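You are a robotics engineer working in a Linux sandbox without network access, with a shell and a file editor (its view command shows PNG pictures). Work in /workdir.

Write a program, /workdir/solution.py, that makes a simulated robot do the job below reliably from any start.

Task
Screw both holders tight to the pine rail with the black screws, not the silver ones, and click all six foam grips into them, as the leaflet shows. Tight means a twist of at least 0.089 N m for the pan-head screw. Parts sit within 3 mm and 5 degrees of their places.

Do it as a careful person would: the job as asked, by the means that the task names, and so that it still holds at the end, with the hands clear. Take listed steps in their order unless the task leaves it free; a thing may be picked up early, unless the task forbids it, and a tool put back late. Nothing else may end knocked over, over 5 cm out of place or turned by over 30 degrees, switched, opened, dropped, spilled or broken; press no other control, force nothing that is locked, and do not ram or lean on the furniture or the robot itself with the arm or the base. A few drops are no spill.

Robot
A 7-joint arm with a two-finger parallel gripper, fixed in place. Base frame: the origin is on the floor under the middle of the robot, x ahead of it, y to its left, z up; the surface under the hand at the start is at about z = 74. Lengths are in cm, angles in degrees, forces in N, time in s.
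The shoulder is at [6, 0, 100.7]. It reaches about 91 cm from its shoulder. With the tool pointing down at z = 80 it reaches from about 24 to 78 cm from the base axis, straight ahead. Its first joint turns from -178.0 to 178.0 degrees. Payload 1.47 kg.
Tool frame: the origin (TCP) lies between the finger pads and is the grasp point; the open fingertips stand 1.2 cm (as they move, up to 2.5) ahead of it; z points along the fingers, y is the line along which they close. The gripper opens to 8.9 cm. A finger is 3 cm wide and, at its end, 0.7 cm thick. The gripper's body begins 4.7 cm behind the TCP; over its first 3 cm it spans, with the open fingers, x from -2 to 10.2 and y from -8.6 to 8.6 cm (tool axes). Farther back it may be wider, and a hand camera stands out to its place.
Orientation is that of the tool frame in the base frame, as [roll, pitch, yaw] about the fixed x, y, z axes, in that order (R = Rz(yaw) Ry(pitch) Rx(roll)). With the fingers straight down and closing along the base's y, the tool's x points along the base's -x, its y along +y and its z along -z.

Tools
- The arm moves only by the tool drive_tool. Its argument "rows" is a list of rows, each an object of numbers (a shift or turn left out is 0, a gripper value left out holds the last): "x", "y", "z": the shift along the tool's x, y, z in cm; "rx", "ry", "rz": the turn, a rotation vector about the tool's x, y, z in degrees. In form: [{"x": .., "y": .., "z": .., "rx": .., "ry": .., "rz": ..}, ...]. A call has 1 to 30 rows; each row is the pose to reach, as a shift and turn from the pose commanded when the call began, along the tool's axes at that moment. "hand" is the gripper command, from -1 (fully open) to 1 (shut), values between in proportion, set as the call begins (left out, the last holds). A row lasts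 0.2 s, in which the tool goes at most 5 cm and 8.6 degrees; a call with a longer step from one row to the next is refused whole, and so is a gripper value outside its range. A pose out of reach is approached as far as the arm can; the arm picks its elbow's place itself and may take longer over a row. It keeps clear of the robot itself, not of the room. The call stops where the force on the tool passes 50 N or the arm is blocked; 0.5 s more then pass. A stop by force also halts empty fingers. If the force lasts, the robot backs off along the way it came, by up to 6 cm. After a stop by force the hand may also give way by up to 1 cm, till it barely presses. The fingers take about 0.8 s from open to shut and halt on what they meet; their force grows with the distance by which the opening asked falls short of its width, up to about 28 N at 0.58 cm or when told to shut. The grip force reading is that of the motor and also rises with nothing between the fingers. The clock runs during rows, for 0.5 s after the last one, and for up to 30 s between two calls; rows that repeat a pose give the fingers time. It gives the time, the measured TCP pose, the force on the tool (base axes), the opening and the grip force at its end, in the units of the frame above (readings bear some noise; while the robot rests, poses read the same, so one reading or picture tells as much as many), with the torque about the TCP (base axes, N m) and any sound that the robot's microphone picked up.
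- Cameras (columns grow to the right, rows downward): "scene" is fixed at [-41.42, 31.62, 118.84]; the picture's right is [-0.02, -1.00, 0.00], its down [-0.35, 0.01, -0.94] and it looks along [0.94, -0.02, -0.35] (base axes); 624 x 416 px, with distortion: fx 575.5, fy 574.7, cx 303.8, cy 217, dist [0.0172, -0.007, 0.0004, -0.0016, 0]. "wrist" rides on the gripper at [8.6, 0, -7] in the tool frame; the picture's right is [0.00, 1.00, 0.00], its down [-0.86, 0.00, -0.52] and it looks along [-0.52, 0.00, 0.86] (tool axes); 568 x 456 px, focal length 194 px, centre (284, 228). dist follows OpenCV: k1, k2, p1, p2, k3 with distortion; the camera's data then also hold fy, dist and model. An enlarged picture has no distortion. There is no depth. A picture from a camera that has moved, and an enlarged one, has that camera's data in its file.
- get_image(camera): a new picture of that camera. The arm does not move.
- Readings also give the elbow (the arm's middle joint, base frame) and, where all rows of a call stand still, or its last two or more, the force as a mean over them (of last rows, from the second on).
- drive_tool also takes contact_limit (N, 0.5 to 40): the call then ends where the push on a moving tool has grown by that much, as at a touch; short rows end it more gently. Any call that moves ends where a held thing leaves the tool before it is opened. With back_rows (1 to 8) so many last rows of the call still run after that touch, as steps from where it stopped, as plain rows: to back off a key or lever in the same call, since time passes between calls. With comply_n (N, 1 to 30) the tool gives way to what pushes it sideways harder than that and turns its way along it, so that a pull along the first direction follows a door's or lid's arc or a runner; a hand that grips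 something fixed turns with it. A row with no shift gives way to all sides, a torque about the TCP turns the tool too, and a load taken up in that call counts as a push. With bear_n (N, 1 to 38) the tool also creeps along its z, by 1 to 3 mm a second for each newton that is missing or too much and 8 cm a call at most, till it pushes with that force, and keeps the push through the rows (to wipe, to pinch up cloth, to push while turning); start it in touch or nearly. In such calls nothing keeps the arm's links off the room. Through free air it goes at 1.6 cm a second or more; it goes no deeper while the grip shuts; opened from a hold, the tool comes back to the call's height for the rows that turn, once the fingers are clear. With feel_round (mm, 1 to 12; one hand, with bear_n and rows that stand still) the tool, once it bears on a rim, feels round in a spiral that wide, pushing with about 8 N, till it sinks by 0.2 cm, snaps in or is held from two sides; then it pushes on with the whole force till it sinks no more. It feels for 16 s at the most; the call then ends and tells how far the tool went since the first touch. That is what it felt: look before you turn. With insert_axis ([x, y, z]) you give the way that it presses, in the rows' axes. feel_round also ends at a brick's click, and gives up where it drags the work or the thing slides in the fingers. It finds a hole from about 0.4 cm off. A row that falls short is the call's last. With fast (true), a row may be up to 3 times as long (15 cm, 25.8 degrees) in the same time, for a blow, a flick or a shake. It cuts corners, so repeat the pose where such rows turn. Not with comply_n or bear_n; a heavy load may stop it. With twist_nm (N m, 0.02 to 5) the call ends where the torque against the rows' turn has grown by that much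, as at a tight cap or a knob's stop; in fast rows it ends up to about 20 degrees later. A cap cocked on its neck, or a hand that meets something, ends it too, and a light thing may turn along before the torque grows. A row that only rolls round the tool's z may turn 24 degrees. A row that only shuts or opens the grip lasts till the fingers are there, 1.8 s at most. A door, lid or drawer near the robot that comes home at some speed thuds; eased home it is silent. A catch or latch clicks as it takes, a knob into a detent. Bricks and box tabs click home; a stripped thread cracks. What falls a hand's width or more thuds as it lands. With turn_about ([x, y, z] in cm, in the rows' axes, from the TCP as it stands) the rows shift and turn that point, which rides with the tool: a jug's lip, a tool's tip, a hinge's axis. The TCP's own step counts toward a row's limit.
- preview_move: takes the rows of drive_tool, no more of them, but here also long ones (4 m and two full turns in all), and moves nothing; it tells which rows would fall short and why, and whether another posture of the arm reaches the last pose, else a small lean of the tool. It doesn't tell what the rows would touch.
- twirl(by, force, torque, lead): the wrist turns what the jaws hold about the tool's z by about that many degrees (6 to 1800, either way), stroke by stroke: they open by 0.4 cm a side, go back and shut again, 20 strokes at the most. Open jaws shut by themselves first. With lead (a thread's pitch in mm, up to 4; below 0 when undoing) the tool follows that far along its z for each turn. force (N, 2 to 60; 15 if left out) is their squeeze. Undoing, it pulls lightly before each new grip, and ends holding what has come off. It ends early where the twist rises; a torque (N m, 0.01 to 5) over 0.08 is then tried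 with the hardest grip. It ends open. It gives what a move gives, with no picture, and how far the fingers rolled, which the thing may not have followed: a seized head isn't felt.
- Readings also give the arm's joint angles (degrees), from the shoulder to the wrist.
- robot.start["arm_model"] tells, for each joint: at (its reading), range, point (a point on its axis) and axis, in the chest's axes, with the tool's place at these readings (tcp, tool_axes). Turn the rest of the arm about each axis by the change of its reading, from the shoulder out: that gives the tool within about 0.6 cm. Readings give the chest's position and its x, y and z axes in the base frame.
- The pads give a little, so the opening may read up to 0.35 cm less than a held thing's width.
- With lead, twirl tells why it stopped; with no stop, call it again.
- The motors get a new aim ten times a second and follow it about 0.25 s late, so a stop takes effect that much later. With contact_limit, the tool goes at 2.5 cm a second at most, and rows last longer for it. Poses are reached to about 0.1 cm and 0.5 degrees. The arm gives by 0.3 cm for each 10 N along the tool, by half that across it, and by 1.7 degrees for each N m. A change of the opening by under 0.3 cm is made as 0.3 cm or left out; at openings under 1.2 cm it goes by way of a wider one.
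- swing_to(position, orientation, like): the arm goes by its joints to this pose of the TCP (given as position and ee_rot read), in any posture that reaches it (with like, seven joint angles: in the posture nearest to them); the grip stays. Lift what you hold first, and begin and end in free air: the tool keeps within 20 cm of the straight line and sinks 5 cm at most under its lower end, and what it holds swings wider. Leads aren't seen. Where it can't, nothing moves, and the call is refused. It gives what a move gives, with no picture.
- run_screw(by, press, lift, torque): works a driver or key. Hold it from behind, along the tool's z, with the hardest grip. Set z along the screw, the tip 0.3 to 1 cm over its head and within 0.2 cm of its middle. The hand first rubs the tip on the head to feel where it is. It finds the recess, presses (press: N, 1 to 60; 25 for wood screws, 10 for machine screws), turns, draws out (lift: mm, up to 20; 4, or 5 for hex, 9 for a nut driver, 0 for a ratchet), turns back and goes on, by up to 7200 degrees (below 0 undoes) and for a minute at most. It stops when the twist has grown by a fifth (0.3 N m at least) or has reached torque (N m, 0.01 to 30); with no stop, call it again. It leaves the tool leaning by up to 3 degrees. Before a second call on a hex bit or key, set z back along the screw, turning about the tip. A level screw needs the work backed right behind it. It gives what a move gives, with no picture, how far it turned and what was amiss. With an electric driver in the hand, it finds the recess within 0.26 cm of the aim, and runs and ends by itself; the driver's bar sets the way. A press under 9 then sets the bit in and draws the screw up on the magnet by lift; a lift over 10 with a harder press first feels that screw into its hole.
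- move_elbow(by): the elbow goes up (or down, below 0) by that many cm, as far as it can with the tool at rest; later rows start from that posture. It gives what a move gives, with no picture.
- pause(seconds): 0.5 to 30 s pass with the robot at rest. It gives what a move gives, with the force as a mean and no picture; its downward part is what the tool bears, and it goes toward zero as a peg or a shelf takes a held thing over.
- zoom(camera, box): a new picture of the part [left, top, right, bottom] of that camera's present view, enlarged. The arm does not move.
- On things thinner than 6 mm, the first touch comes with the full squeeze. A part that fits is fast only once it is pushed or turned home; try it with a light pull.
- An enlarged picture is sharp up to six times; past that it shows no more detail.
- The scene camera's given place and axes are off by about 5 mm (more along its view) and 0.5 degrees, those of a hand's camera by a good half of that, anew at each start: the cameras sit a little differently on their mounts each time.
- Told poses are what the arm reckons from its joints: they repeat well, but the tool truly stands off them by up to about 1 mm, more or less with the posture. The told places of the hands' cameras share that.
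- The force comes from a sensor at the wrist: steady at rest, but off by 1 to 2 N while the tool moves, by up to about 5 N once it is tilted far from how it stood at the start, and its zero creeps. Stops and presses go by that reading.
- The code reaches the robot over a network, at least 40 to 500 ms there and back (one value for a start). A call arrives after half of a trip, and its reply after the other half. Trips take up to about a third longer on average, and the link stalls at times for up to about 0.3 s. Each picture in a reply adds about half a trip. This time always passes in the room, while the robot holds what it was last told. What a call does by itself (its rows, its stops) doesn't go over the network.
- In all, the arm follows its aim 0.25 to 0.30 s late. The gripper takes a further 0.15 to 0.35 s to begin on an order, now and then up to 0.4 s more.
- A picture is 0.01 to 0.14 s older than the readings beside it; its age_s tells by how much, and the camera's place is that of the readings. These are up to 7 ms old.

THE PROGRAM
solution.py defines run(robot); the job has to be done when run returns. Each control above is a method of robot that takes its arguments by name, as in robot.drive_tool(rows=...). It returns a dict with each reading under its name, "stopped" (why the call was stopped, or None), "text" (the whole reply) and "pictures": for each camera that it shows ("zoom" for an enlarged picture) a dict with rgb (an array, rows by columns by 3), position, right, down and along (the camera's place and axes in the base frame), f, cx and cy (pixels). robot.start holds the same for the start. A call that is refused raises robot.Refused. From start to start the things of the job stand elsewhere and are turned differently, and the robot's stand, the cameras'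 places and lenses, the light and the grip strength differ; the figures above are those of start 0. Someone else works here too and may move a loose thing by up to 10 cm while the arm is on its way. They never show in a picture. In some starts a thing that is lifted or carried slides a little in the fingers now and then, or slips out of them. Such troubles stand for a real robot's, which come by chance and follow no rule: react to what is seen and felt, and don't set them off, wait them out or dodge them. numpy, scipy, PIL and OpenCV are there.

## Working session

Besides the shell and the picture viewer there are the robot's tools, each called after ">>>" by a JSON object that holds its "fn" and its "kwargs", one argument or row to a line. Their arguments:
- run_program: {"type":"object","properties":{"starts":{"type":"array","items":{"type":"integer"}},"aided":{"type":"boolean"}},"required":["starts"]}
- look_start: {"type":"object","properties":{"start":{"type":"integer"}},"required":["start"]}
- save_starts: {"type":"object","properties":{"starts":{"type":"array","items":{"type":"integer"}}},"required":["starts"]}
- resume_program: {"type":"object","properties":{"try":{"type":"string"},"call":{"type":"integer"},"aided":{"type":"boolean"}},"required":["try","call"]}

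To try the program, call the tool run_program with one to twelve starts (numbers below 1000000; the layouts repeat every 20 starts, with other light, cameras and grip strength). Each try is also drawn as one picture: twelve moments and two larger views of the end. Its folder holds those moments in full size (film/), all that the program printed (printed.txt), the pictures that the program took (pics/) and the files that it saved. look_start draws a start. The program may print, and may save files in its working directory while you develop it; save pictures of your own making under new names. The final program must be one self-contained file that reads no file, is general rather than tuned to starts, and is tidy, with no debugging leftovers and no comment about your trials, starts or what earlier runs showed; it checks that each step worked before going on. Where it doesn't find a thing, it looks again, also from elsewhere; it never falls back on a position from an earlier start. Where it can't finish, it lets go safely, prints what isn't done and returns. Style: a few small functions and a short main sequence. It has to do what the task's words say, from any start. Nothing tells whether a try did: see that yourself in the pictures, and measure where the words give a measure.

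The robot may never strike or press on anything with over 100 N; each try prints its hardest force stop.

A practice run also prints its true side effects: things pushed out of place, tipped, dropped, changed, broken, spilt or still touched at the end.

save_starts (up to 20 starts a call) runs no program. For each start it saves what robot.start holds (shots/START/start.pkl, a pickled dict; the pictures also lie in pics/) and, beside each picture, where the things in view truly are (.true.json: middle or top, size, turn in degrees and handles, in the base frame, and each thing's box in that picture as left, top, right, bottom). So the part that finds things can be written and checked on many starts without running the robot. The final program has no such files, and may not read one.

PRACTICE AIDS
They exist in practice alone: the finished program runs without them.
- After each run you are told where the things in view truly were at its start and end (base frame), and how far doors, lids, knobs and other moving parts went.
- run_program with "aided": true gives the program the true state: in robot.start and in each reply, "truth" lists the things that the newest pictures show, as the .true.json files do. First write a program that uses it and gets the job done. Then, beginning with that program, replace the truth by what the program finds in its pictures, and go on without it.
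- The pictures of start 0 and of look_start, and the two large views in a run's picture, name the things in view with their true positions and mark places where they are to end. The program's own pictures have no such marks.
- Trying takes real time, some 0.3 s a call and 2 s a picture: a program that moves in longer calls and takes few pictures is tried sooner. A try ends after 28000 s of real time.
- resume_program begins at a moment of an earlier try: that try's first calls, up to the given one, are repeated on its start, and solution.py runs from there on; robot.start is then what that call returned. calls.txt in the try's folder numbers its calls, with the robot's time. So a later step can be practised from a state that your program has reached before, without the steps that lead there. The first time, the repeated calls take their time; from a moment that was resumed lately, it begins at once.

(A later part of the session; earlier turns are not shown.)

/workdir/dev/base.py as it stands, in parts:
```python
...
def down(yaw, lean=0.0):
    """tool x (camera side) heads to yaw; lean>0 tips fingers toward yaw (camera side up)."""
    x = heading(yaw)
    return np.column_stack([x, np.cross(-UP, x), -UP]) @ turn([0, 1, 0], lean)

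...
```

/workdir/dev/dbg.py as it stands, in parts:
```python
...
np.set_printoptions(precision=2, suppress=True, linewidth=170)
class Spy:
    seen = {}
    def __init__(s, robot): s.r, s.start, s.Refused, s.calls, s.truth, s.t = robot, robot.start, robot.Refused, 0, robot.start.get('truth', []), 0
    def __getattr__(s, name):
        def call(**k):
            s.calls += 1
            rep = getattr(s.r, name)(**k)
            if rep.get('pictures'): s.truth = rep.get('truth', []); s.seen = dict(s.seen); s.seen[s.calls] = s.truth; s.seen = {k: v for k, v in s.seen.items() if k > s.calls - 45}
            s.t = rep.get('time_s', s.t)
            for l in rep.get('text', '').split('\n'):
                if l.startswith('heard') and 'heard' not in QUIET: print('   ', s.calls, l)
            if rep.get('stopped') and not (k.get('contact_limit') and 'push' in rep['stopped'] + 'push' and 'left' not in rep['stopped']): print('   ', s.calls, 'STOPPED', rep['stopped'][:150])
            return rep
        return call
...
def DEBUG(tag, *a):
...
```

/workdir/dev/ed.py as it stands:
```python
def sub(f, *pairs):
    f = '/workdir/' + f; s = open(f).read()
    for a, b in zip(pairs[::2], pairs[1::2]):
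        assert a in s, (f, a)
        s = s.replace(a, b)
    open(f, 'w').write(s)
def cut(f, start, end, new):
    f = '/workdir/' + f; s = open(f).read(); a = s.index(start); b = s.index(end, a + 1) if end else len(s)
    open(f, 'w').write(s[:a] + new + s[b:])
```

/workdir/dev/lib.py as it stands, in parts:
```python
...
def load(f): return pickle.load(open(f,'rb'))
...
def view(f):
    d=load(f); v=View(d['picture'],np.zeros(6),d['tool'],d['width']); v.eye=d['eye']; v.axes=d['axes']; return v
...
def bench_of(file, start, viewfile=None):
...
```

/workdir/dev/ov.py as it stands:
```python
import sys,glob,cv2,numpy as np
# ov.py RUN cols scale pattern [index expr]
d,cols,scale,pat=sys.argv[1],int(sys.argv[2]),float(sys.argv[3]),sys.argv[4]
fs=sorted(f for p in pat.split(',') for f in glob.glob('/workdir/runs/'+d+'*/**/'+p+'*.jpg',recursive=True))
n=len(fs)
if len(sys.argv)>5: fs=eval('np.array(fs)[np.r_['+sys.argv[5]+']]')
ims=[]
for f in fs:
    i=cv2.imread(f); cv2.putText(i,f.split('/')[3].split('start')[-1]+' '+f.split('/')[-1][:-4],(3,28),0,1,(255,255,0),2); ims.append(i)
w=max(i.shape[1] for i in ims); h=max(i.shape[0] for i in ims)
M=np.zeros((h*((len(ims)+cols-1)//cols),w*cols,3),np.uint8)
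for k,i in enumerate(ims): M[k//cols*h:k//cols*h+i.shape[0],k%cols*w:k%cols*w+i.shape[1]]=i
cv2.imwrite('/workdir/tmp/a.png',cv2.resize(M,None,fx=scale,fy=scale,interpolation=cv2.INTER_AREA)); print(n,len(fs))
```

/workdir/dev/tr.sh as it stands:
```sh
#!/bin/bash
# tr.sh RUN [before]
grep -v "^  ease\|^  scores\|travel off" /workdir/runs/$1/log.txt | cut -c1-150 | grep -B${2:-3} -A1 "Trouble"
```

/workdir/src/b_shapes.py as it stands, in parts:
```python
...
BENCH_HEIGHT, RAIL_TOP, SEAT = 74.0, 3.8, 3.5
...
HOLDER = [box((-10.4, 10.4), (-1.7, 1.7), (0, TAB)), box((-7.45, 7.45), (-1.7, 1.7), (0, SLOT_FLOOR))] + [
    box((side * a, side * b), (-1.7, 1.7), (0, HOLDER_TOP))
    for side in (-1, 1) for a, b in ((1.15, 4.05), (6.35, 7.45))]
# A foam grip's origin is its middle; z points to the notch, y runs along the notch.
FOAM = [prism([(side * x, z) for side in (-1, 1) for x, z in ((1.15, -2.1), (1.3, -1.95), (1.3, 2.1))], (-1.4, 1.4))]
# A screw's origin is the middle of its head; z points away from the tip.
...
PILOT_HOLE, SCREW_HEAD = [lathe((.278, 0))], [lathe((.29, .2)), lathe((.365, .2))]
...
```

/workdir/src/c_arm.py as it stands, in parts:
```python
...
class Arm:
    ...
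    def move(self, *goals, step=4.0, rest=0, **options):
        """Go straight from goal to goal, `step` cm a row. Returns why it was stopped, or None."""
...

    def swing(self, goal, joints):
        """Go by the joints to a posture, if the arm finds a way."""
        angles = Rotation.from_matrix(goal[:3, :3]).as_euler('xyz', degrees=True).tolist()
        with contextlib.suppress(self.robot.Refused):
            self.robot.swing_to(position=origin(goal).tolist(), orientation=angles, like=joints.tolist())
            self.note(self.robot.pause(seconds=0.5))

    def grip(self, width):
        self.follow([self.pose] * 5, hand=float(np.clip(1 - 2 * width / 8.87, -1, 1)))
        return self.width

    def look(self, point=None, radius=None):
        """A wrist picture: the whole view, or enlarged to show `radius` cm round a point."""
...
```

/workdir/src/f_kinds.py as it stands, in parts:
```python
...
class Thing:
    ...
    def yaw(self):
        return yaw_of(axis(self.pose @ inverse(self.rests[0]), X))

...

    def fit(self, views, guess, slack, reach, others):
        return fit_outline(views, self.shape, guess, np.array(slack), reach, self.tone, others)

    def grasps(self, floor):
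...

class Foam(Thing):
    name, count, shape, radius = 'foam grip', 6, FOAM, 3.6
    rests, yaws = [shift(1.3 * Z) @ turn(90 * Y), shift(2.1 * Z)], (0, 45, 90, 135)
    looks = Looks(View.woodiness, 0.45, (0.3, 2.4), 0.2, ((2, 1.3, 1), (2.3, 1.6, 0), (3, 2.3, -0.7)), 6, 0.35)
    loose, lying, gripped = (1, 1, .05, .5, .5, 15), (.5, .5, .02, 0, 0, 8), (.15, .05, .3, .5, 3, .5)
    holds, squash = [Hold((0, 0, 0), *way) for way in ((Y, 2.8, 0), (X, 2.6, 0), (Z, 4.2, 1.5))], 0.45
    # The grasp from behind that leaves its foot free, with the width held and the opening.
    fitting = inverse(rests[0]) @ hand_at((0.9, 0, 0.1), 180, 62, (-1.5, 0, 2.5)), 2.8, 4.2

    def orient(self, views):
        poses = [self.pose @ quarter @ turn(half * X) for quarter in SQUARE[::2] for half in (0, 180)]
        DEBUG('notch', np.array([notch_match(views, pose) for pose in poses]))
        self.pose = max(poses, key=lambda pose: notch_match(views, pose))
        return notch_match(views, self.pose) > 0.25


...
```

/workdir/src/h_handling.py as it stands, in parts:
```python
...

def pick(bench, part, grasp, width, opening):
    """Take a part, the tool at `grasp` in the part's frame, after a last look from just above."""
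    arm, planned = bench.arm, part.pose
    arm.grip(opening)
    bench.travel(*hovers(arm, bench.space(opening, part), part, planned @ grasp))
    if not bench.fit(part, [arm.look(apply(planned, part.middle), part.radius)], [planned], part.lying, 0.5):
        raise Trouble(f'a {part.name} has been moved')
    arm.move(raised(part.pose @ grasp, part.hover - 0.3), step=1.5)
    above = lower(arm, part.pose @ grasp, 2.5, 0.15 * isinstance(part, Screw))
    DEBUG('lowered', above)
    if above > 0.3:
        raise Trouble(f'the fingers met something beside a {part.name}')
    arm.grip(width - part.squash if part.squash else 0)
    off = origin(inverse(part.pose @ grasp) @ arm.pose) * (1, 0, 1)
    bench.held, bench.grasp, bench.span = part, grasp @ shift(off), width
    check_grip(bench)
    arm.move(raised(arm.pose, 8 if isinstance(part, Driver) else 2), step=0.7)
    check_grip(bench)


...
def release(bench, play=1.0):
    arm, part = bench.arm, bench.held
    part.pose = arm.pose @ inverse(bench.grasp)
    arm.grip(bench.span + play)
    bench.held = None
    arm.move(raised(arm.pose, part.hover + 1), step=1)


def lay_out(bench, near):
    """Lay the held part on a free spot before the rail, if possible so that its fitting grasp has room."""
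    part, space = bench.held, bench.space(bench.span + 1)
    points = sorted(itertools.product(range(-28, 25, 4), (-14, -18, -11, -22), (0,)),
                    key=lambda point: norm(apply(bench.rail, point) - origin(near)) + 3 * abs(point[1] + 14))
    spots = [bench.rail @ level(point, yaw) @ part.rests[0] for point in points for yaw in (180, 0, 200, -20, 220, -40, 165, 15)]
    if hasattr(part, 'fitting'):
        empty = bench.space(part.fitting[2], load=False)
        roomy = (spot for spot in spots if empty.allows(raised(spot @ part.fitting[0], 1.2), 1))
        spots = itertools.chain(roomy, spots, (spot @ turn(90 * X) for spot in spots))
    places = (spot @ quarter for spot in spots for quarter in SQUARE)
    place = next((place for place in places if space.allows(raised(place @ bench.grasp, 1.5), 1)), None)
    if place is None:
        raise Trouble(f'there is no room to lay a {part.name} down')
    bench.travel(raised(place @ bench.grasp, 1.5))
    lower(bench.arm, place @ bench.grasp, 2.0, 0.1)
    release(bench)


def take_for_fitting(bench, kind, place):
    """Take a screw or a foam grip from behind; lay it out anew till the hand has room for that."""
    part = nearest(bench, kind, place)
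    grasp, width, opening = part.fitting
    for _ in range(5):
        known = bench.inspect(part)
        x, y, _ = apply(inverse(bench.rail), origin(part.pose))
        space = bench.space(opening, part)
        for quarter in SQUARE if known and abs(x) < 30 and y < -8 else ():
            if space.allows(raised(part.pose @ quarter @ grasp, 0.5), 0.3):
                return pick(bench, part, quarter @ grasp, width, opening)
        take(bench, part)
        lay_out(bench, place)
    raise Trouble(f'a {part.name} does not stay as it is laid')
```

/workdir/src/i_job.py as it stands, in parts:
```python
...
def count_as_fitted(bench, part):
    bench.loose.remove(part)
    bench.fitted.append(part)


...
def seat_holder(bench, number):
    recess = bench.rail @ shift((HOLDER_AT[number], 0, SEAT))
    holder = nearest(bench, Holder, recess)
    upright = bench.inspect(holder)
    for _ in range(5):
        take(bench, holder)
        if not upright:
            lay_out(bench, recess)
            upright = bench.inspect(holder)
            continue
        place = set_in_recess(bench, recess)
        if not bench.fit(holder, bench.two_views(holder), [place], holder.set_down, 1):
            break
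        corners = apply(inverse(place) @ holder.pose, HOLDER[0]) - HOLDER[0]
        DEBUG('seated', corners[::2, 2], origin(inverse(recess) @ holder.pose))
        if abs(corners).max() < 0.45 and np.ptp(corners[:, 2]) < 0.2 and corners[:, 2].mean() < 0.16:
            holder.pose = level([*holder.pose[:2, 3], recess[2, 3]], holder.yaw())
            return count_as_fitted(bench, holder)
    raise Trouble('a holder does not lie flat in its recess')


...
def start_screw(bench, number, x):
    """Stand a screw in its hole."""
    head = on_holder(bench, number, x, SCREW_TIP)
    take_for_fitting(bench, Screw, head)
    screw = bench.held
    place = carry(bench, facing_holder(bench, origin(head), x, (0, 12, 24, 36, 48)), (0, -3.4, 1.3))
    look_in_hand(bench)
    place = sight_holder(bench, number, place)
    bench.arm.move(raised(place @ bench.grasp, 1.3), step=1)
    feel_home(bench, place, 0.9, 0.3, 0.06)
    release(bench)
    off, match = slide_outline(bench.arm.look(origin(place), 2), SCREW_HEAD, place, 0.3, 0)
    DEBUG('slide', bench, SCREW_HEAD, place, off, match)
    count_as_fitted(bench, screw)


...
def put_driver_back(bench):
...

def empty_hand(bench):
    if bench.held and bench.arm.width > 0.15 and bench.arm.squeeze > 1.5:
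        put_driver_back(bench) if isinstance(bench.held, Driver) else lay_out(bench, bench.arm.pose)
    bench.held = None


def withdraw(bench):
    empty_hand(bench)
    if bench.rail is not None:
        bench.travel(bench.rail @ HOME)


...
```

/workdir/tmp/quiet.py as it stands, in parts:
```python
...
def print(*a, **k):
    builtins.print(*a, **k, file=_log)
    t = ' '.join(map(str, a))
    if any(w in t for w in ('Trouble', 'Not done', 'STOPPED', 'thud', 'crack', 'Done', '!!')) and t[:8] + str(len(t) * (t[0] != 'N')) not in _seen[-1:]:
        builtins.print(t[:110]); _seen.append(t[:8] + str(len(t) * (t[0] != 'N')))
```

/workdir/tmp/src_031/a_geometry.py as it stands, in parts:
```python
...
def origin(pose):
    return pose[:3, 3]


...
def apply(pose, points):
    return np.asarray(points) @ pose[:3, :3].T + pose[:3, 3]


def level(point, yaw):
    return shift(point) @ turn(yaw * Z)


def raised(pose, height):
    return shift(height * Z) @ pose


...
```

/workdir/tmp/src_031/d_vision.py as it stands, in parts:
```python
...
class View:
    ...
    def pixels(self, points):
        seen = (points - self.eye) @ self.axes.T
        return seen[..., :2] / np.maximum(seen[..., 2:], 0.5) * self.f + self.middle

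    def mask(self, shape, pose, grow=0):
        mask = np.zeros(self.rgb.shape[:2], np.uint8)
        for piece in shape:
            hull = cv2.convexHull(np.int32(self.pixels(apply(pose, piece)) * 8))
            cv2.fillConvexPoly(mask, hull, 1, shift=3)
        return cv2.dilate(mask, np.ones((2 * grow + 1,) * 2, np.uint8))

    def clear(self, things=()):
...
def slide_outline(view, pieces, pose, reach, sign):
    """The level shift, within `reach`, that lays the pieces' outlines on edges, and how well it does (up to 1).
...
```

```bash
cd /workdir && python - <<'E'
exec(open('dev/ed.py').read())
sub('src/d_vision.py', '''        for piece in shape:
            hull = cv2.convexHull(np.int32(self.pixels(apply(pose, piece)) * 8))
            cv2.fillConvexPoly(mask, hull, 1, shift=3)
''', '''        for piece in shape:
            points = self.before_lens(apply(pose, piece))
            if len(points):
                cv2.fillConvexPoly(mask, cv2.convexHull(np.int32(self.pixels(points) * 8)), 1, shift=3)
''', '''    def mask(self, shape, pose, grow=0):''', '''    def before_lens(self, points):
        """The part of a convex piece that lies in front of the camera."""
        depths = (points - self.eye) @ self.axes[2:].T - 0.5
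        front, back = np.flatnonzero(depths > 0), np.flatnonzero(depths <= 0)[:, None]
        cuts = (points[back] * depths[front] - points[front] * depths[back]) / (depths[front] - depths[back])
        return np.vstack([points[front], *cuts])

    def mask(self, shape, pose, grow=0):''')
cut('src/f_kinds.py', '''
    def fit(self, views, guess, slack, reach, others):
        sunk =''', '\n\nclass Foam', '')
sub('src/f_kinds.py', '(Z, 4.2, 1.5))], 0.45', '(Z, 4.2, 1.5))], 0.8')
sub('src/b_shapes.py', '''(6.35, 7.45))]
''', '''(6.35, 7.45))]
SUNK_HOLDER = [np.maximum(piece, (-99, -99, RAIL_TOP - SEAT)) for piece in HOLDER]
''')
sub('src/c_arm.py', '''    def swing(self''', '''    def centre(self, goal):
        """Close the last gap to the upright line through a pose."""
        for _ in range(5):
            aim = raised(goal, self.pose[2, 3] - goal[2, 3])
            if gap(self.pose, aim) > 0.05:
                self.move(aim, rest=1)

    def swing(self''')
sub('src/i_job.py', '''            holder.pose = level([*holder.pose[:2, 3], recess[2, 3]], holder.yaw())
''', '''            holder.pose, holder.shape = level([*holder.pose[:2, 3], recess[2, 3]], holder.yaw()), SUNK_HOLDER
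''', '''    off, match = slide_outline(bench.arm.look(origin(place), 2), SCREW_HEAD, place, 0.3, 0)
    DEBUG('slide', bench, SCREW_HEAD, place, off, match)
    count_as_fitted(bench, screw)''', '''    count_as_fitted(bench, screw)''')
cut('src/i_job.py', '''    for _ in range(5):
        if gap(bench.arm.pose, raised(entry''', '''    release(bench)
    foam.pose''', '''    bench.arm.centre(entry @ bench.grasp)
    DEBUG('entry', origin(inverse(entry) @ bench.arm.pose @ inverse(bench.grasp)), bench.arm.width, bench.arm.squeeze)
    bench.arm.grip(bench.span - foam.squash / 2)
    DEBUG('eased', bench.arm.width, bench.arm.squeeze)
''')
cut('src/i_job.py', 'def empty_hand', 'def withdraw', '''def empty_hand(bench):
    """Feel whether the fingers still hold something, and if so put it down."""
    arm, part = bench.arm, bench.held
    if part and grip_part(arm, part, bench.span) > 0.15 and arm.squeeze > 1.5:
        put_driver_back(bench) if isinstance(part, Driver) else lay_out(bench, arm.pose)
    bench.held = None


''')
sub('src/h_handling.py', '''    arm.grip(width - part.squash if part.squash else 0)
''', '''    grip_part(arm, part, width)
''', '''def pick(bench''', '''def grip_part(arm, part, width):
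    """Shut the fingers on a hard part, or squeeze a soft one a little. Returns the opening."""
    return arm.grip(width - part.squash if part.squash else 0)


def pick(bench''')
sub('dev/dbg.py', '''            s.t = rep.get('time_s', s.t)
''', '''            s.t = rep.get('time_s', s.t)
            if 'position' in rep: TRACE.write(f"{s.calls} {name[:5]} {s.t} n{len(k.get('rows', []))} h{k.get('hand', '')!s:.5} c{k.get('contact_limit', '')} p{rep['position']} F{rep['force']} w{rep['gripper_width']} f{rep['finger_force']} {(rep.get('stopped') or '')[:50]}\\n")
''', 'class Spy:', "TRACE = open('trace.txt', 'w', buffering=1)\nclass Spy:")
E
cat > dev/mk.sh <<'E'
#!/bin/bash
cd /workdir && cat src/*.py dev/dbg.py tmp/quiet.py $1 > solution.py && cd tmp && python -c "
import sys; sys.path.insert(0,'/workdir'); import solution"
E
chmod +x dev/mk.sh; dev/mk.sh; rm -f log.txt trace.txt; python - <<'E'
exec(open('/workdir/dev/lib.py').read())
for r,n,s in (('047_start8',888,8),('047_start12',523,12)):
    k,p0,p1,st=load(f'/workdir/runs/{r}/pose{n:04d}.pkl')
    b=bench_of(f'/workdir/runs/{r}/pose{n:04d}.pkl',s,f'/workdir/runs/{r}/fit{n:04d}_0.pkl'); v=view(f'/workdir/runs/{r}/fit{n:04d}_0.pkl')
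    part=b.fitted[1] if k=='Holder' else b.held
    if k=='Holder': part.shape=SUNK_HOLDER
    t=time.time(); print(b.fit(part,[v],[part.pose],part.seated if k=='Holder' else part.gripped,.5), time.time()-t)
E
```

```text
0.7727272727272727 0.02448558807373047
0 0.01082158088684082
```

```bash
cd /workdir && grep -h "screw H" runs/047_*/log.txt | cut -c1-110; python dev/ov.py 047_start12 3 0.7 $(grep -h "screw H" runs/047_start12/log.txt | awk '{printf "fit%04d,", $2}')xx
```

```text
  fit 180 screw H 1.0 [-0.01  0.01  0.01] [0. 1. 0.] err [-0.05  0.05 -0.02] tilt 0
  fit 212 screw H 0.72 [-0.    0.    0.08] [-0.  0. -0.] err [-0.01 -0.04  0.09] tilt 1
  fit 262 screw H 0.85 [-0.   -0.01  0.07] [-1.  0. -0.] err [-0.06 -0.01  0.08] tilt 2
  fit 312 screw H 0.63 [-0.    0.02  0.01] [2. 0. 0.] err [-0.02 -0.01  0.17] tilt 2
  fit 315 screw H 0.88 [-0.01  0.01  0.04] [-0.  1.  0.] err [-0.06 -0.03  0.08] tilt 1
  fit 341 screw H 0.63 [-0.    0.01  0.12] [1. 0. 0.] err [-0.02 -0.04  0.11] tilt 1
  fit 393 screw H 0.68 [-0.   -0.    0.06] [ 0.  0. -0.] err [-0.06 -0.    0.06] tilt 1
  fit 468 screw H 0.88 [0.   0.   0.03] [ 0. -0.  0.] err [0.02 0.03 0.09] tilt 1
  fit 366 screw H 1.0 [-0.01 -0.    0.05] [-1.  1.  0.] err [ 0.05  0.   -0.01] tilt 1
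  fit 421 screw H 0.67 [-0.   -0.01  0.09] [-1.  0. -0.] err [-0.01 -0.03  0.09] tilt 1
  fit 475 screw H 0.71 [-0.   -0.01  0.06] [-0.  0. -0.] err [0.08 0.05 0.07] tilt 1
  fit 523 screw H 0.0 [0. 0. 0.] [ 0. -0. -0.] err [ 0.02 -0.06 -0.03] tilt 1
  fit 588 screw H 0.0 [-0.  0.  0.] [-0.  0.  0.] err [-0.01 -0.02 -0.  ] tilt 1
  fit 310 screw H 0.97 [-0.01 -0.01  0.02] [1. 1. 0.] err [-0.05 -0.01  0.01] tilt 1
  fit 341 screw H 0.67 [-0.   -0.    0.08] [-1.  0.  0.] err [ 0.05 -0.04  0.09] tilt 1
  fit 393 screw H 0.67 [-0.   -0.01 -0.02] [ 2.  0. -0.] err [0.06 0.07 0.08] tilt 2
  fit 443 screw H 0.64 [-0.    0.01  0.03] [ 2.  0. -0.] err [ 0.01 -0.02  0.06] tilt 1
5 5
```

View /workdir/tmp/a.png

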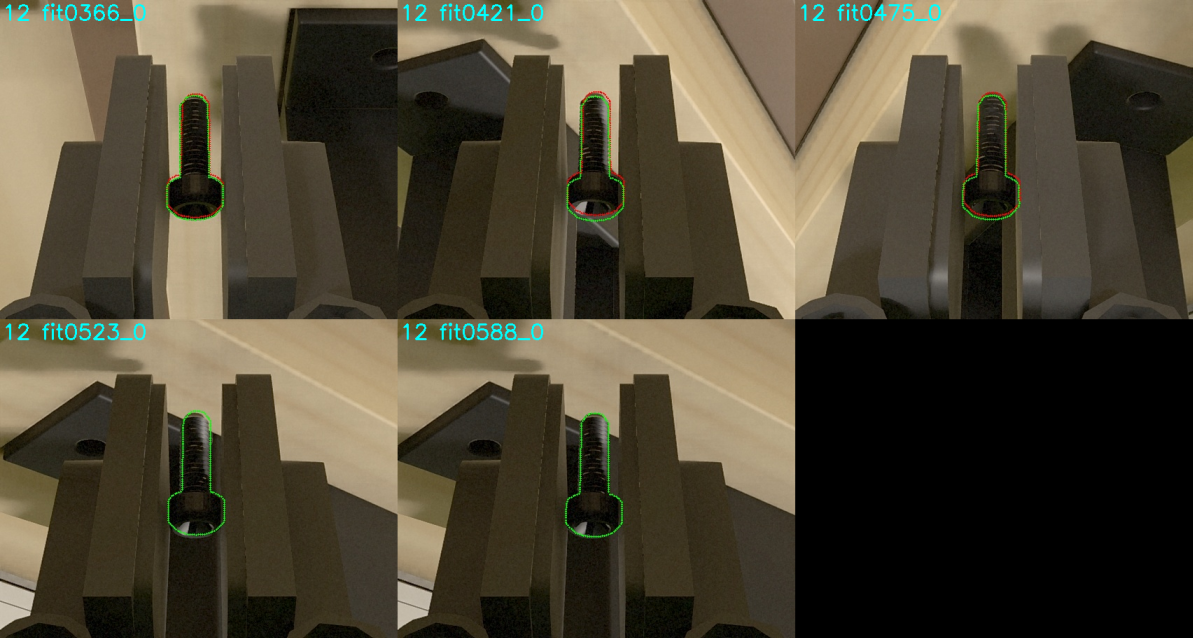

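```bash
cd /workdir && python - <<'E'
exec(open('dev/ed.py').read())
sub('src/i_job.py', '(0, 12, 24, 36, 48)), (0, -3.4, 1.3))', '(0, 12, 24, 36, 48)), (0, -7.5, 1.3))')
E
dev/mk.sh
```

```text
(no output)
```

>>> {"fn": "run_program", "kwargs": {
  "starts": [10,12,13,14],
  "aided": true
}}

```text
start 10: the program ran to its end; ended at 1719 s after 892 calls; force stops 0; side effects: none; picture: runs/051_start10/film.png
truly, at the start (base frame, cm): three-slot holder middle [24.1, 33.4, 77.0], turned -168.0 degrees; three-slot holder middle [39.5, 12.7, 77.0], turned -46.0 degrees; foam grip middle [50.4, 45.4, 75.3], turned 53.0 degrees; foam grip middle [30.7, 61.2, 75.3], turned 134.0 degrees; foam grip middle [23.3, 68.3, 75.3], turned -46.0 degrees; foam grip middle [23.7, 53.1, 75.3], turned 138.0 degrees; foam grip middle [37.9, 63.4, 75.3], turned -58.0 degrees; foam grip middle [41.8, 21.2, 75.3], turned -23.0 degrees; pan-head screw middle [70.2, -3.3, 74.3], turned 125.0 degrees; pan-head screw middle [49.9, 16.7, 74.3], turned -31.0 degrees; pan-head screw middle [54.3, 6.4, 74.3], turned -23.0 degrees; rack top rail middle [52.5, 28.1, 75.9], turned -45.0 degrees; leaflet middle [74.6, 41.6, 87.3], turned -43.0 degrees; electric cross screwdriver middle [80.4, 8.3, 89.9], turned -28.0 degrees; way bar (green end pushed in: it drives in; red: o middle [80.2, 7.9, 84.8], slid to 0.5 (shut -0.5, open 0.5); electric cross screwdriver shaft middle [80.4, 8.4, 79.5], turned to 0.0 degrees (shut 0.0, open 360.0)
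truly, at the end (base frame, cm): three-slot holder middle [44.2, 36.2, 80.5], turned 135.0 degrees; three-slot holder middle [60.5, 19.9, 80.5], turned -45.0 degrees; foam grip middle [40.6, 39.9, 81.2], turned -45.0 degrees; foam grip middle [60.5, 19.9, 81.2], turned -45.0 degrees; foam grip middle [64.2, 16.3, 81.2], turned -45.0 degrees; foam grip middle [47.9, 32.5, 81.2], turned -45.0 degrees; foam grip middle [56.8, 23.6, 81.2], turned 135.0 degrees; foam grip middle [44.2, 36.2, 81.2], turned -45.0 degrees; pan-head screw middle [67.1, 13.4, 77.4], turned -126.0 degrees; pan-head screw middle [54.0, 26.5, 77.4], turned 103.0 degrees; pan-head screw middle [50.9, 29.6, 77.4], turned -127.0 degrees; rack top rail middle [52.4, 28.1, 75.9], turned -45.0 degrees; electric cross screwdriver middle [80.3, 8.2, 89.9], turned -28.0 degrees; way bar (green end pushed in: it drives in; red: o middle [80.1, 7.8, 84.8], slid to 0.5 (shut -0.5, open 0.5); leaflet middle [74.6, 41.6, 87.3], turned -43.0 degrees; screw block middle [65.6, -6.2, 75.1], turned -45.0 degrees
truly, parts that move: way bar (green end pushed in: it drives in; red: o slides from -5 (shut) to 5 (open) mm: 5 at the start, 5 to 5 on the way, 5 at the end; electric cross screwdriver shaft turns from 0 (shut) to 360 (open) degrees: 0 at the start, -8927.5 to 0 on the way, -8927.5 at the end
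Trouble: a foam grip has been moved.

start 12: the program ran to its end; ended at 1908 s after 1176 calls; force stops 0; side effects: none; picture: runs/051_start12/film.png
truly, at the start (base frame, cm): three-slot holder middle [33.5, 29.8, 77.0], turned 64.0 degrees; three-slot holder middle [43.5, 20.1, 77.0], turned -147.0 degrees; foam grip middle [17.5, 65.0, 75.3], turned -100.0 degrees; foam grip middle [18.6, 37.7, 75.3], turned -66.0 degrees; foam grip middle [27.5, 46.1, 75.3], turned -49.0 degrees; foam grip middle [45.1, 57.0, 75.3], turned 72.0 degrees; foam grip middle [16.6, 45.7, 75.3], turned -115.0 degrees; foam grip middle [20.3, 78.7, 75.3], turned -137.0 degrees; pan-head screw middle [50.0, 14.5, 74.3], turned -53.0 degrees; pan-head screw middle [57.6, -2.7, 74.3], turned -117.0 degrees; rack top rail middle [49.0, 38.7, 75.9], turned -45.0 degrees; electric cross screwdriver middle [73.9, 13.0, 89.9], turned -56.0 degrees; way bar (green end pushed in: it drives in; red: o middle [73.5, 12.7, 84.8], slid to 0.5 (shut -0.5, open 0.5); electric cross screwdriver shaft middle [74.0, 13.0, 79.5], turned to 0.0 degrees (shut 0.0, open 360.0); screw block middle [62.1, 4.4, 75.1], turned -45.0 degrees; leaflet middle [71.4, 56.0, 87.3], turned -53.0 degrees
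truly, at the end (base frame, cm): three-slot holder middle [40.9, 46.7, 80.5], turned 135.0 degrees; three-slot holder middle [57.1, 30.4, 80.5], turned -45.0 degrees; foam grip middle [57.1, 30.4, 81.2], turned -44.0 degrees; foam grip middle [44.5, 43.0, 81.2], turned -45.0 degrees; foam grip middle [37.2, 50.4, 81.2], turned 135.0 degrees; foam grip middle [40.9, 46.7, 81.2], turned 135.0 degrees; foam grip middle [53.4, 34.1, 81.2], turned -45.0 degrees; foam grip middle [60.8, 26.7, 81.2], turned -44.0 degrees; pan-head screw middle [63.7, 23.8, 77.4], turned -153.0 degrees; pan-head screw middle [50.6, 37.0, 77.4], turned 99.0 degrees; pan-head screw middle [47.5, 40.1, 77.4], turned -125.0 degrees; rack top rail middle [49.0, 38.5, 75.9], turned -45.0 degrees; electric cross screwdriver middle [74.3, 12.9, 89.9], turned -56.0 degrees; way bar (green end pushed in: it drives in; red: o middle [73.9, 12.7, 84.8], slid to 0.5 (shut -0.5, open 0.5); screw block middle [62.1, 4.4, 75.1], turned -45.0 degrees; electric cross screwdriver shaft middle [74.3, 13.2, 79.5], turned to -9044.8 degrees (shut 0.0, open 360.0)
truly, parts that move: way bar (green end pushed in: it drives in; red: o slides from -5 (shut) to 5 (open) mm: 5 at the start, 5 to 5 on the way, 5 at the end; electric cross screwdriver shaft turns from 0 (shut) to 360 (open) degrees: 0 at the start, -9044.9 to 0 on the way, -9044.8 at the end
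Trouble: the holder does not sink into its place.
    289 STOPPED stopped in row 15: the held thing left the tool; the commanded pose is now the measured one
Trouble: stopped in row 15: the held thing left the tool; the commanded pose is now the measured one.
Trouble: a screw has been moved.
Trouble: the screwdriver has shifted in the fingers.

start 13: the program ran to its end; ended at 1773 s after 1296 calls; force stops 0; side effects: none; picture: runs/051_start13/film.png
truly, at the start (base frame, cm): three-slot holder middle [26.0, 39.5, 77.0], turned 177.0 degrees; three-slot holder middle [41.1, 19.5, 77.0], turned 101.0 degrees; foam grip middle [9.6, 56.8, 75.3], turned 31.0 degrees; foam grip middle [33.7, 57.4, 75.3], turned -130.0 degrees; foam grip middle [29.4, 61.0, 75.3], turned -49.0 degrees; foam grip middle [37.5, 63.9, 75.3], turned 177.0 degrees; foam grip middle [54.7, 46.4, 75.3], turned -59.0 degrees; foam grip middle [26.3, 71.8, 75.3], turned -48.0 degrees; pan-head screw middle [54.3, 12.2, 74.3], turned 115.0 degrees; boxed screw middle [14.3, 46.5, 74.7], turned 85.0 degrees; boxed screw middle [16.2, 48.4, 74.7], turned -147.0 degrees; screw carton middle [13.6, 48.6, 74.8], turned -41.0 degrees; boxed screw middle [11.4, 49.1, 74.7], turned -102.0 degrees; boxed screw middle [13.1, 50.8, 74.7], turned -88.0 degrees; rack top rail middle [52.5, 35.1, 75.9], turned -45.0 degrees
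truly, at the end (base frame, cm): three-slot holder middle [44.4, 43.1, 80.5], turned 135.0 degrees; three-slot holder middle [60.6, 26.9, 80.5], turned 135.0 degrees; foam grip middle [9.6, 56.8, 75.3], turned 31.0 degrees; foam grip middle [33.7, 57.4, 75.3], turned -130.0 degrees; foam grip middle [29.4, 61.0, 75.3], turned -49.0 degrees; foam grip middle [37.5, 63.9, 75.3], turned 177.0 degrees; foam grip middle [54.7, 46.4, 75.3], turned -59.0 degrees; foam grip middle [26.3, 71.8, 75.3], turned -48.0 degrees; pan-head screw middle [54.1, 33.5, 78.5], turned 147.0 degrees; pan-head screw middle [51.0, 36.6, 77.4], turned -99.0 degrees; rack top rail middle [52.5, 35.0, 75.9], turned -45.0 degrees; leaflet middle [73.0, 52.1, 87.3], turned -56.0 degrees; screw block middle [65.6, 0.8, 75.1], turned -45.0 degrees; electric cross screwdriver middle [77.3, 7.8, 80.1], turned 106.0 degrees; boxed screw middle [16.2, 48.4, 74.7], turned -147.0 degrees; boxed screw middle [14.3, 46.5, 74.7], turned 85.0 degrees
truly, parts that move: way bar (green end pushed in: it drives in; red: o slides from -5 (shut) to 5 (open) mm: 5 at the start, -5 to 5 on the way, -5 at the end; electric cross screwdriver shaft turns from 0 (shut) to 360 (open) degrees: 0 at the start, -13142.1 to 0 on the way, -13142.1 at the end
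Trouble: the screwdriver has shifted in the fingers.
Trouble: the screwdriver does not sink into its place.
Trouble: the bit sticks.
Trouble: a screw is not tight.
Trouble: a screwdriver is not where it was seen.
Trouble: no loose screwdriver is in sight.
Not done: drive screw 1 -9.3

start 14: the program ran to its end; ended at 1712 s after 1083 calls; force stops 0; side effects: none; picture: runs/051_start14/film.png
truly, at the start (base frame, cm): three-slot holder middle [32.9, 24.7, 77.0], turned 112.0 degrees; three-slot holder middle [49.8, 7.4, 77.0], turned -52.0 degrees; foam grip middle [30.1, 44.6, 75.3], turned 104.0 degrees; foam grip middle [24.5, 60.6, 75.3], turned -23.0 degrees; foam grip middle [28.5, 52.9, 75.3], turned -117.0 degrees; foam grip middle [56.4, 51.6, 75.3], turned 129.0 degrees; foam grip middle [21.4, 55.7, 75.3], turned -37.0 degrees; foam grip middle [38.7, 53.1, 75.3], turned 86.0 degrees; pan-head screw middle [49.3, -0.1, 74.3], turned -171.0 degrees; pan-head screw middle [56.2, -10.1, 74.3], turned 178.0 degrees; boxed screw middle [19.7, 37.8, 74.7], turned -147.0 degrees; boxed screw middle [17.8, 35.9, 74.7], turned 85.0 degrees; boxed screw middle [16.6, 40.2, 74.7], turned -88.0 degrees; screw carton middle [17.2, 38.0, 74.8], turned -41.0 degrees; boxed screw middle [15.0, 38.5, 74.7], turned -102.0 degrees; rack top rail middle [56.1, 24.5, 75.9], turned -45.0 degrees
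truly, at the end (base frame, cm): three-slot holder middle [47.8, 32.7, 80.5], turned 135.0 degrees; three-slot holder middle [64.0, 16.4, 80.5], turned 135.0 degrees; foam grip middle [47.8, 32.7, 81.2], turned 135.0 degrees; foam grip middle [67.7, 12.7, 81.2], turned 135.0 degrees; foam grip middle [60.3, 20.1, 81.2], turned -45.0 degrees; foam grip middle [51.5, 29.0, 81.2], turned -45.0 degrees; foam grip middle [64.0, 16.4, 81.2], turned -45.0 degrees; foam grip middle [44.1, 36.4, 81.2], turned 135.0 degrees; pan-head screw middle [57.5, 23.0, 77.4], turned 110.0 degrees; pan-head screw middle [54.4, 26.1, 77.4], turned 144.0 degrees; pan-head screw middle [70.7, 9.8, 77.4], turned -84.0 degrees; rack top rail middle [55.9, 24.5, 75.9], turned -45.0 degrees; screw block middle [69.2, -9.8, 75.1], turned -45.0 degrees; leaflet middle [80.6, 39.1, 87.3], turned -44.0 degrees; boxed screw middle [19.7, 37.8, 74.7], turned -147.0 degrees; electric cross screwdriver middle [88.5, 3.8, 89.9], turned -78.0 degrees
truly, parts that move: way bar (green end pushed in: it drives in; red: o slides from -5 (shut) to 5 (open) mm: 5 at the start, 5 to 5 on the way, 5 at the end; electric cross screwdriver shaft turns from 0 (shut) to 360 (open) degrees: 0 at the start, -8975.4 to 0 on the way, -8975.4 at the end
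Trouble: a holder has been moved.
Trouble: the holder does not sink into its place.
    690 heard: thud
    690 STOPPED stopped in row 5: the held thing left the tool; the commanded pose is now the measured one
Trouble: stopped in row 5: the held thing left the tool; the commanded pose is now the measured one.
```

```bash
cd /workdir; grep -v "^  scores\|travel off" runs/051_start13/log.txt | cut -c1-130 | awk '/STAGE start_screw 1 9.3/{p=1} p' | awk '/^  ease/{n++; if(n>3) next} !/^  ease/{n=0} /^  home/{m++; if(m>3) next} !/^  home/{m=0} 1' | head -90; echo; dev/tr.sh 051_start12 3 | tail -6;  dev/tr.sh 051_start14 20 | grep -A8 "holder H" | head -20
```

```text
STAGE start_screw 1 9.3 call 342 time 511.0 cpu 10
  fit 350 screwd 2 0.94 [0.19 0.16 0.01] [ 0. -0. -2.] err [ 0.03  0.04 -0.1 ] tilt 0
  take screwdriver 4.81 0 4.1 6.2 [ 0.39  0.61 -0.69]
  fit 353 screwd 1 0.78 [-0.01  0.    0.  ] [ 0. -0.  0.] err [ 0.02  0.05 -0.1 ] tilt 0
  lowered 0.0
  fit 362 screwd H 0.39 [ 0.01  0.01 -0.07] [ 0. -0. -0.] err [-0.22 -0.33  0.03] tilt 3
Trouble: the screwdriver has shifted in the fingers.
  home 0 [-0.06 -0.03] 1.36
  home 1 [-0.23 -0.11] 1.36
  home 2 [ 0.24 -0.03] 1.34
Trouble: the screwdriver does not sink into its place.
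  home 0 [0.04 0.04] 1.34
  home 1 [-0.28  0.06] 1.34
  home 2 [0.3  0.06] 1.35
Trouble: the screwdriver does not sink into its place.
  home 0 [-0.04  0.15] 1.58
  home 1 [-0.19 -0.05] 1.57
  home 2 [0.21 0.05] 1.58
  ease -4.56 [-0.1  1.4  1. ] 0.0
  ease -4.03 [-0.3   0.7   0.04] -0.02
  ease -3.52 [0.04 0.1  0.34] 0.03
Trouble: the bit sticks.
  home 0 [0.02 0.13] 1.59
  home 1 [-0.1  -0.04] 1.61
  home 2 [0.31 0.05] 1.59
  ease -4.5 [ 1.1 -0.1  0.7] 0.01
  ease -4.0 [ 0.47 -0.04  0.51] -0.01
  ease -3.47 [0.55 0.01 0.32] -0.01
survey 639 leafle 1,17; screwd 37,10; holder ; foam g -31,10 -44,8 -46,-15 -35,2 -6,9 -28,3; screw ;
  fit 644 screwd 2 0.42 [0.4  0.95 0.  ] [ 1. -0. -4.] err [ 0.04 -0.02  0.49] tilt 2
  fit 644 screwd 2 0.94 [-0.08  0.21 -0.52] [1. 0. 2.] err [ 0.04  0.02 -0.03] tilt 2
  take screwdriver 4.83 0 4.1 6.2 [ 0.39  0.62 -0.68]
  fit 648 screwd 1 0.59 [-0.02 -0.    0.  ] [ 0. -0. -0.] err [ 0.03  0.03 -0.03] tilt 2
  lowered -0.09
  fit 657 screwd H 0.83 [-0.02  0.01 -0.14] [0. 0. 0.] err [-0.09 -0.02 -0.12] tilt 0
  tip0658 [0.02 0.  ] 0.62
  fit 660 holder 1 0.78 [-0.03  0.05  0.  ] [0. 0. 0.] err [-0.18 -0.1  -0.1 ] tilt 0
  head0661 [0.1  0.08] 0.45
  touch -0.04 [ 0.   -0.02 -0.04]
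    670 heard: click
  press 5 -1.26 10.72 [-0.17  0.03  0.27]
  ease 1.26 [-0.07 -0.86 10.99] 0.28
  ease 1.26 [0.91 1.27 6.2 ] 0.01
  ease 1.27 [0.9  1.5  1.37] 0.04
STAGE drive_screw 0 -9.3 call 677 time 1000.4 cpu 15
  fit 680 screwd H 0.47 [-0.04 -0.   -0.04] [-0.  0.  0.] err [-0.02  0.04 -0.17] tilt 1
  tip0681 [-0.06 -0.22] 0.75
  fit 683 holder 1 0.74 [ 0.2  -0.03  0.  ] [ 0.  0. -0.] err [ 0.08 -0.06 -0.1 ] tilt 0
  head0684 [0.   0.16] 0.32
  touch -0.04 [ 0.04  0.06 -0.04]
    693 heard: click
  press 5 -1.31 9.32 [0.02 0.14 0.39]
  ease 1.31 [-0.36  0.39  9.27] 0.39
  ease 1.31 [1.47 1.66 4.58] 0.04
  ease 1.3 [-0.16  0.67 -0.06] 0.02
STAGE drive_screw 0 9.3 call 700 time 1048.6 cpu 15
  fit 704 screwd H 0.73 [ 0.02 -0.    0.08] [-0. -0.  0.] err [-0.1   0.03 -0.17] tilt 0
  tip0705 [-0.04  0.  ] 0.68
  fit 707 holder 1 0.76 [-0.25  0.05  0.  ] [0. 0. 0.] err [-0.15 -0.11 -0.1 ] tilt 0
  head0708 [0.16 0.04] 0.48
  touch 0.0 [0.02 0.22 0.01]
  press 6 -1.02 21.21 [-0.71 -0.11 -0.06]
  ease 1.01 [-0.02 -3.91 21.24] -0.04
  ease 1.0 [ 0.71 -3.21 16.31] -0.03
  ease 1.02 [ 0.81 -3.06 12.22] -0.04
Trouble: a screw is not tight.
  home 0 [-0.08  0.04] -0.24
  ease -4.46 [-0.1  0.2  0.1] -0.03
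  ease -3.96 [-0.04  0.23  0.1 ] -0.03
  ease -3.45 [-0.16  0.42  0.13] -0.05
    745 heard: click
survey 782 leafle 1,17; screwd ; holder ; foam g -31,10 -44,8 -46,-15 -35,2 -6,9 -28,3; screw ;
survey 821 leafle 0,17; screwd ; holder ; foam g -31,10 -44,8 -46,-15 -35,2 -6,9 -29,3; screw ;
survey 857 leafle 1,17; screwd 35,-8; holder ; foam g -31,10 -44,8 -46,-15 -35,2 -6,9 40,0; screw ;
  fit 863 screwd 2 0.12 [-0.41  1.54  0.  ] [  0.  -0. -12.] err [-0.46 -5.22  9.7 ] tilt 137
  fit 863 screwd 2 0.13 [-2.89  2.59  0.19] [  2.  10. -17.] err [-0.36 -5.26  9.64] tilt 137
Trouble: a screwdriver is not where it was seen.
survey 899 leafle 0,17; screwd ; holder ; foam g -31,10 -44,8 -46,-15 -35,2 -6,9 -28,3; screw ;
survey 936 leafle 0,17; screwd ; holder ; foam g -31,10 -44,8 -46,-15 -35,2 -6,9 -28,3; screw ;
survey 971 leafle 1,17; screwd ; holder ; foam g -31,10 -44,8 -46,-15 -35,2 -6,9 -28,3; screw ;
Trouble: no loose screwdriver is in sight.
survey 1008 leafle 1,17; screwd ; holder ; foam g -31,10 -44,8 -46,-15 -35,2 -6,9 -28,3; screw ;
survey 1042 leafle 0,17; screwd ; holder ; foam g -31,10 -44,8 -46,-15 -35,2 -29,3 -6,9; screw ;
survey 1081 leafle 1,17; screwd ; holder ; foam g -31,10 -44,8 -46,-15 -35,2 -6,9 -28,3; screw ;
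Trouble: no loose screwdriver is in sight.
survey 1118 leafle 1,17; screwd ; holder ; foam g -31,10 -44,8 -46,-15 -35,2 -6,9 -28,3; screw ;
survey 1155 leafle 0,17; screwd ; holder ; foam g -31,10 -44,8 -46,-15 -35,2 -6,9 -29,3; screw ;
survey 1187 leafle 1,17; screwd ; holder ; foam g -31,10 -44,8 -46,-15 -35,2 -6,9 -28,3; screw ;
Trouble: no loose screwdriver is in sight.
survey 1224 leafle 0,17; screwd ; holder ; foam g -31,10 -44,8 -46,-15 -35,2 -6,9 -28,3; screw ;

--
  press 5 -1.07 7.86 [-0.17 -0.11  0.49]
STAGE drive_screw 0 9.3 call 652 time 974.2 cpu 23
  fit 656 screwd H 0.38 [-0.01  0.01  0.  ] [ 0.  0. -0.] err [-0.17 -0.5   0.32] tilt 1
Trouble: the screwdriver has shifted in the fingers.
  home 0 [-0.02  0.01] 1.46
  fit 201 holder H 0.75 [ 0.14 -0.    0.01] [-0.  0. -1.] err [0.09 0.07 0.31] tilt 3
  hole0202 [0.1  0.06] 0.96
  home 0 [ 0.1  -0.03] 0.88
  home 1 [0.04 0.05] 0.54
  home 2 [ 0.   -0.03] 0.5
  home 3 [0.05 0.11] 0.54
  home 4 [ 0.06 -0.13] 0.6
  home 5 [ 0.06 -0.01] 0.51
  home 6 [-0.11 -0.02] 0.49
```

```bash
cd /workdir && awk '$1>=708 && $1<=748' runs/051_start13/trace.txt | cut -c1-110; python dev/ov.py 051_start13 4 0.55 fit0362,fit0657,tip0658,fit0680,tip0681,fit0704,tip0705,head0708,fit0644,fit0863
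```

```text
709 drive 1068.0 n4 h c p[53.58, 33.31, 98.19] F[-0.2, -0.1, -2.8] w4.21 f28.0 
710 drive 1069.0 n2 h c2 p[53.69, 33.23, 97.64] F[-0.4, 0.0, -2.4] w4.21 f27.9 
711 drive 1071.8 n11 h c2 p[53.73, 33.37, 97.18] F[0.9, 0.4, -2.8] w4.21 f27.9 stopped in row 11: the force on
712 drive 1074.8 n12 h c p[53.7, 33.28, 97.12] F[2.4, 1.3, -1.8] w4.21 f27.6 
713 drive 1077.9 n12 h c p[53.65, 33.27, 96.76] F[2.2, 1.1, -2.0] w4.21 f27.8 
714 drive 1080.9 n12 h c p[53.6, 33.34, 96.42] F[2.5, 1.2, -2.3] w4.21 f27.3 
715 drive 1084.0 n12 h c p[53.62, 33.24, 96.21] F[1.1, -0.6, 1.6] w4.21 f27.6 
716 drive 1087.0 n12 h c p[53.58, 33.22, 96.21] F[0.1, -2.7, 9.2] w4.21 f28.1 
717 drive 1090.0 n12 h c p[53.65, 33.27, 96.21] F[-0.1, -3.6, 14.0] w4.21 f27.7 
718 drive 1093.1 n12 h c p[53.65, 33.33, 96.16] F[-0.2, -3.7, 18.1] w4.21 f27.7 
719 drive 1094.5 n4 h c p[53.63, 33.19, 96.18] F[0.3, -3.8, 13.8] w4.21 f28.5 
720 drive 1096.0 n4 h c p[53.67, 33.0, 96.16] F[0.3, -3.4, 10.2] w4.21 f27.9 
721 drive 1097.5 n4 h c p[53.63, 32.91, 96.18] F[1.1, -1.3, 4.0] w4.21 f28.1 
722 drive 1099.0 n4 h c p[53.71, 32.86, 96.16] F[0.7, -1.3, -1.9] w4.21 f27.7 
723 drive 1100.6 n4 h c p[53.77, 32.83, 96.61] F[1.5, -0.1, -2.3] w4.21 f27.8 
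724 drive 1102.1 n4 h c p[53.81, 32.85, 96.78] F[-0.1, -0.6, -2.8] w4.21 f27.9 
725 drive 1103.5 n4 h c p[53.85, 32.83, 97.05] F[0.1, -0.2, -2.7] w4.21 f28.0 
726 drive 1104.9 n3 h c p[53.75, 32.85, 99.07] F[-0.1, 0.0, -2.6] w4.21 f27.9 
727 drive 1106.5 n5 h1.0 c p[53.79, 32.83, 99.07] F[-0.1, 0.2, -2.7] w4.21 f28.2 
728 drive 1113.2 n30 h c p[66.75, 25.92, 99.37] F[-0.2, 0.2, -2.9] w4.21 f27.7 
729 drive 1120.0 n30 h c p[79.67, 18.88, 99.74] F[-0.2, 0.0, -2.6] w4.21 f28.0 
730 drive 1123.6 n15 h c p[85.68, 15.79, 99.93] F[-0.2, -0.2, -2.8] w4.21 f27.7 
731 drive 1124.9 n3 h c p[85.64, 15.71, 99.01] F[-0.3, 0.0, -2.8] w4.21 f27.9 
732 drive 1126.3 n4 h c2.5 p[85.72, 15.71, 97.69] F[-0.4, 0.2, -2.7] w4.21 f27.5 
733 drive 1129.0 n10 h c2.5 p[85.68, 15.75, 96.92] F[-0.3, 0.0, -2.7] w4.21 f28.1 
734 drive 1130.4 n4 h c p[85.7, 15.77, 96.42] F[-0.3, 0.0, -2.5] w4.21 f27.4 
735 drive 1131.9 n4 h c p[85.64, 15.73, 95.91] F[-0.3, 0.2, -2.7] w4.21 f27.6 
736 drive 1133.3 n4 h c p[85.67, 15.73, 95.45] F[-0.2, 0.0, -2.6] w4.21 f28.2 
737 drive 1134.8 n4 h c p[85.6, 15.83, 94.9] F[-0.2, 0.0, -2.6] w4.21 f27.9 
738 drive 1136.2 n4 h c p[85.65, 15.84, 94.39] F[0.0, 0.2, -2.7] w4.21 f27.5 
739 drive 1137.7 n4 h c p[85.69, 15.83, 93.96] F[0.1, -0.1, -2.6] w4.21 f27.4 
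740 drive 1139.1 n4 h c p[85.63, 15.83, 93.45] F[-0.2, 0.0, -2.8] w4.21 f27.6 
741 drive 1140.6 n4 h c p[85.68, 15.87, 92.95] F[0.0, -0.2, -2.7] w4.21 f27.5 
742 drive 1142.0 n4 h c p[85.71, 15.89, 92.46] F[-0.1, 0.2, -2.6] w4.21 f28.0 
743 drive 1144.5 n10 h c4 p[85.63, 15.71, 92.13] F[-0.2, 0.1, -1.1] w4.21 f27.9 stopped in row 10: the force o
744 drive 1146.6 n5 h-0.37 c p[85.6, 15.78, 92.22] F[-1.0, -0.3, 3.0] w6.16 f0.0 
745 drive 1149.0 n9 h c p[85.56, 15.81, 100.13] F[-0.4, -0.2, 0.6] w6.16 f0.1 
746 drive 1155.7 n30 h c p[66.75, 3.56, 104.96] F[0.1, 0.1, 0.3] w6.16 f0.0 
747 drive 1158.2 n9 h c p[61.67, 0.48, 106.3] F[0.1, 0.2, 0.5] w6.16 f0.2 
748 swing 1159.6 n0 h c p[61.68, 0.37, 106.31] F[-0.2, 0.2, 0.4] w6.16 f0.0 
12 12
```

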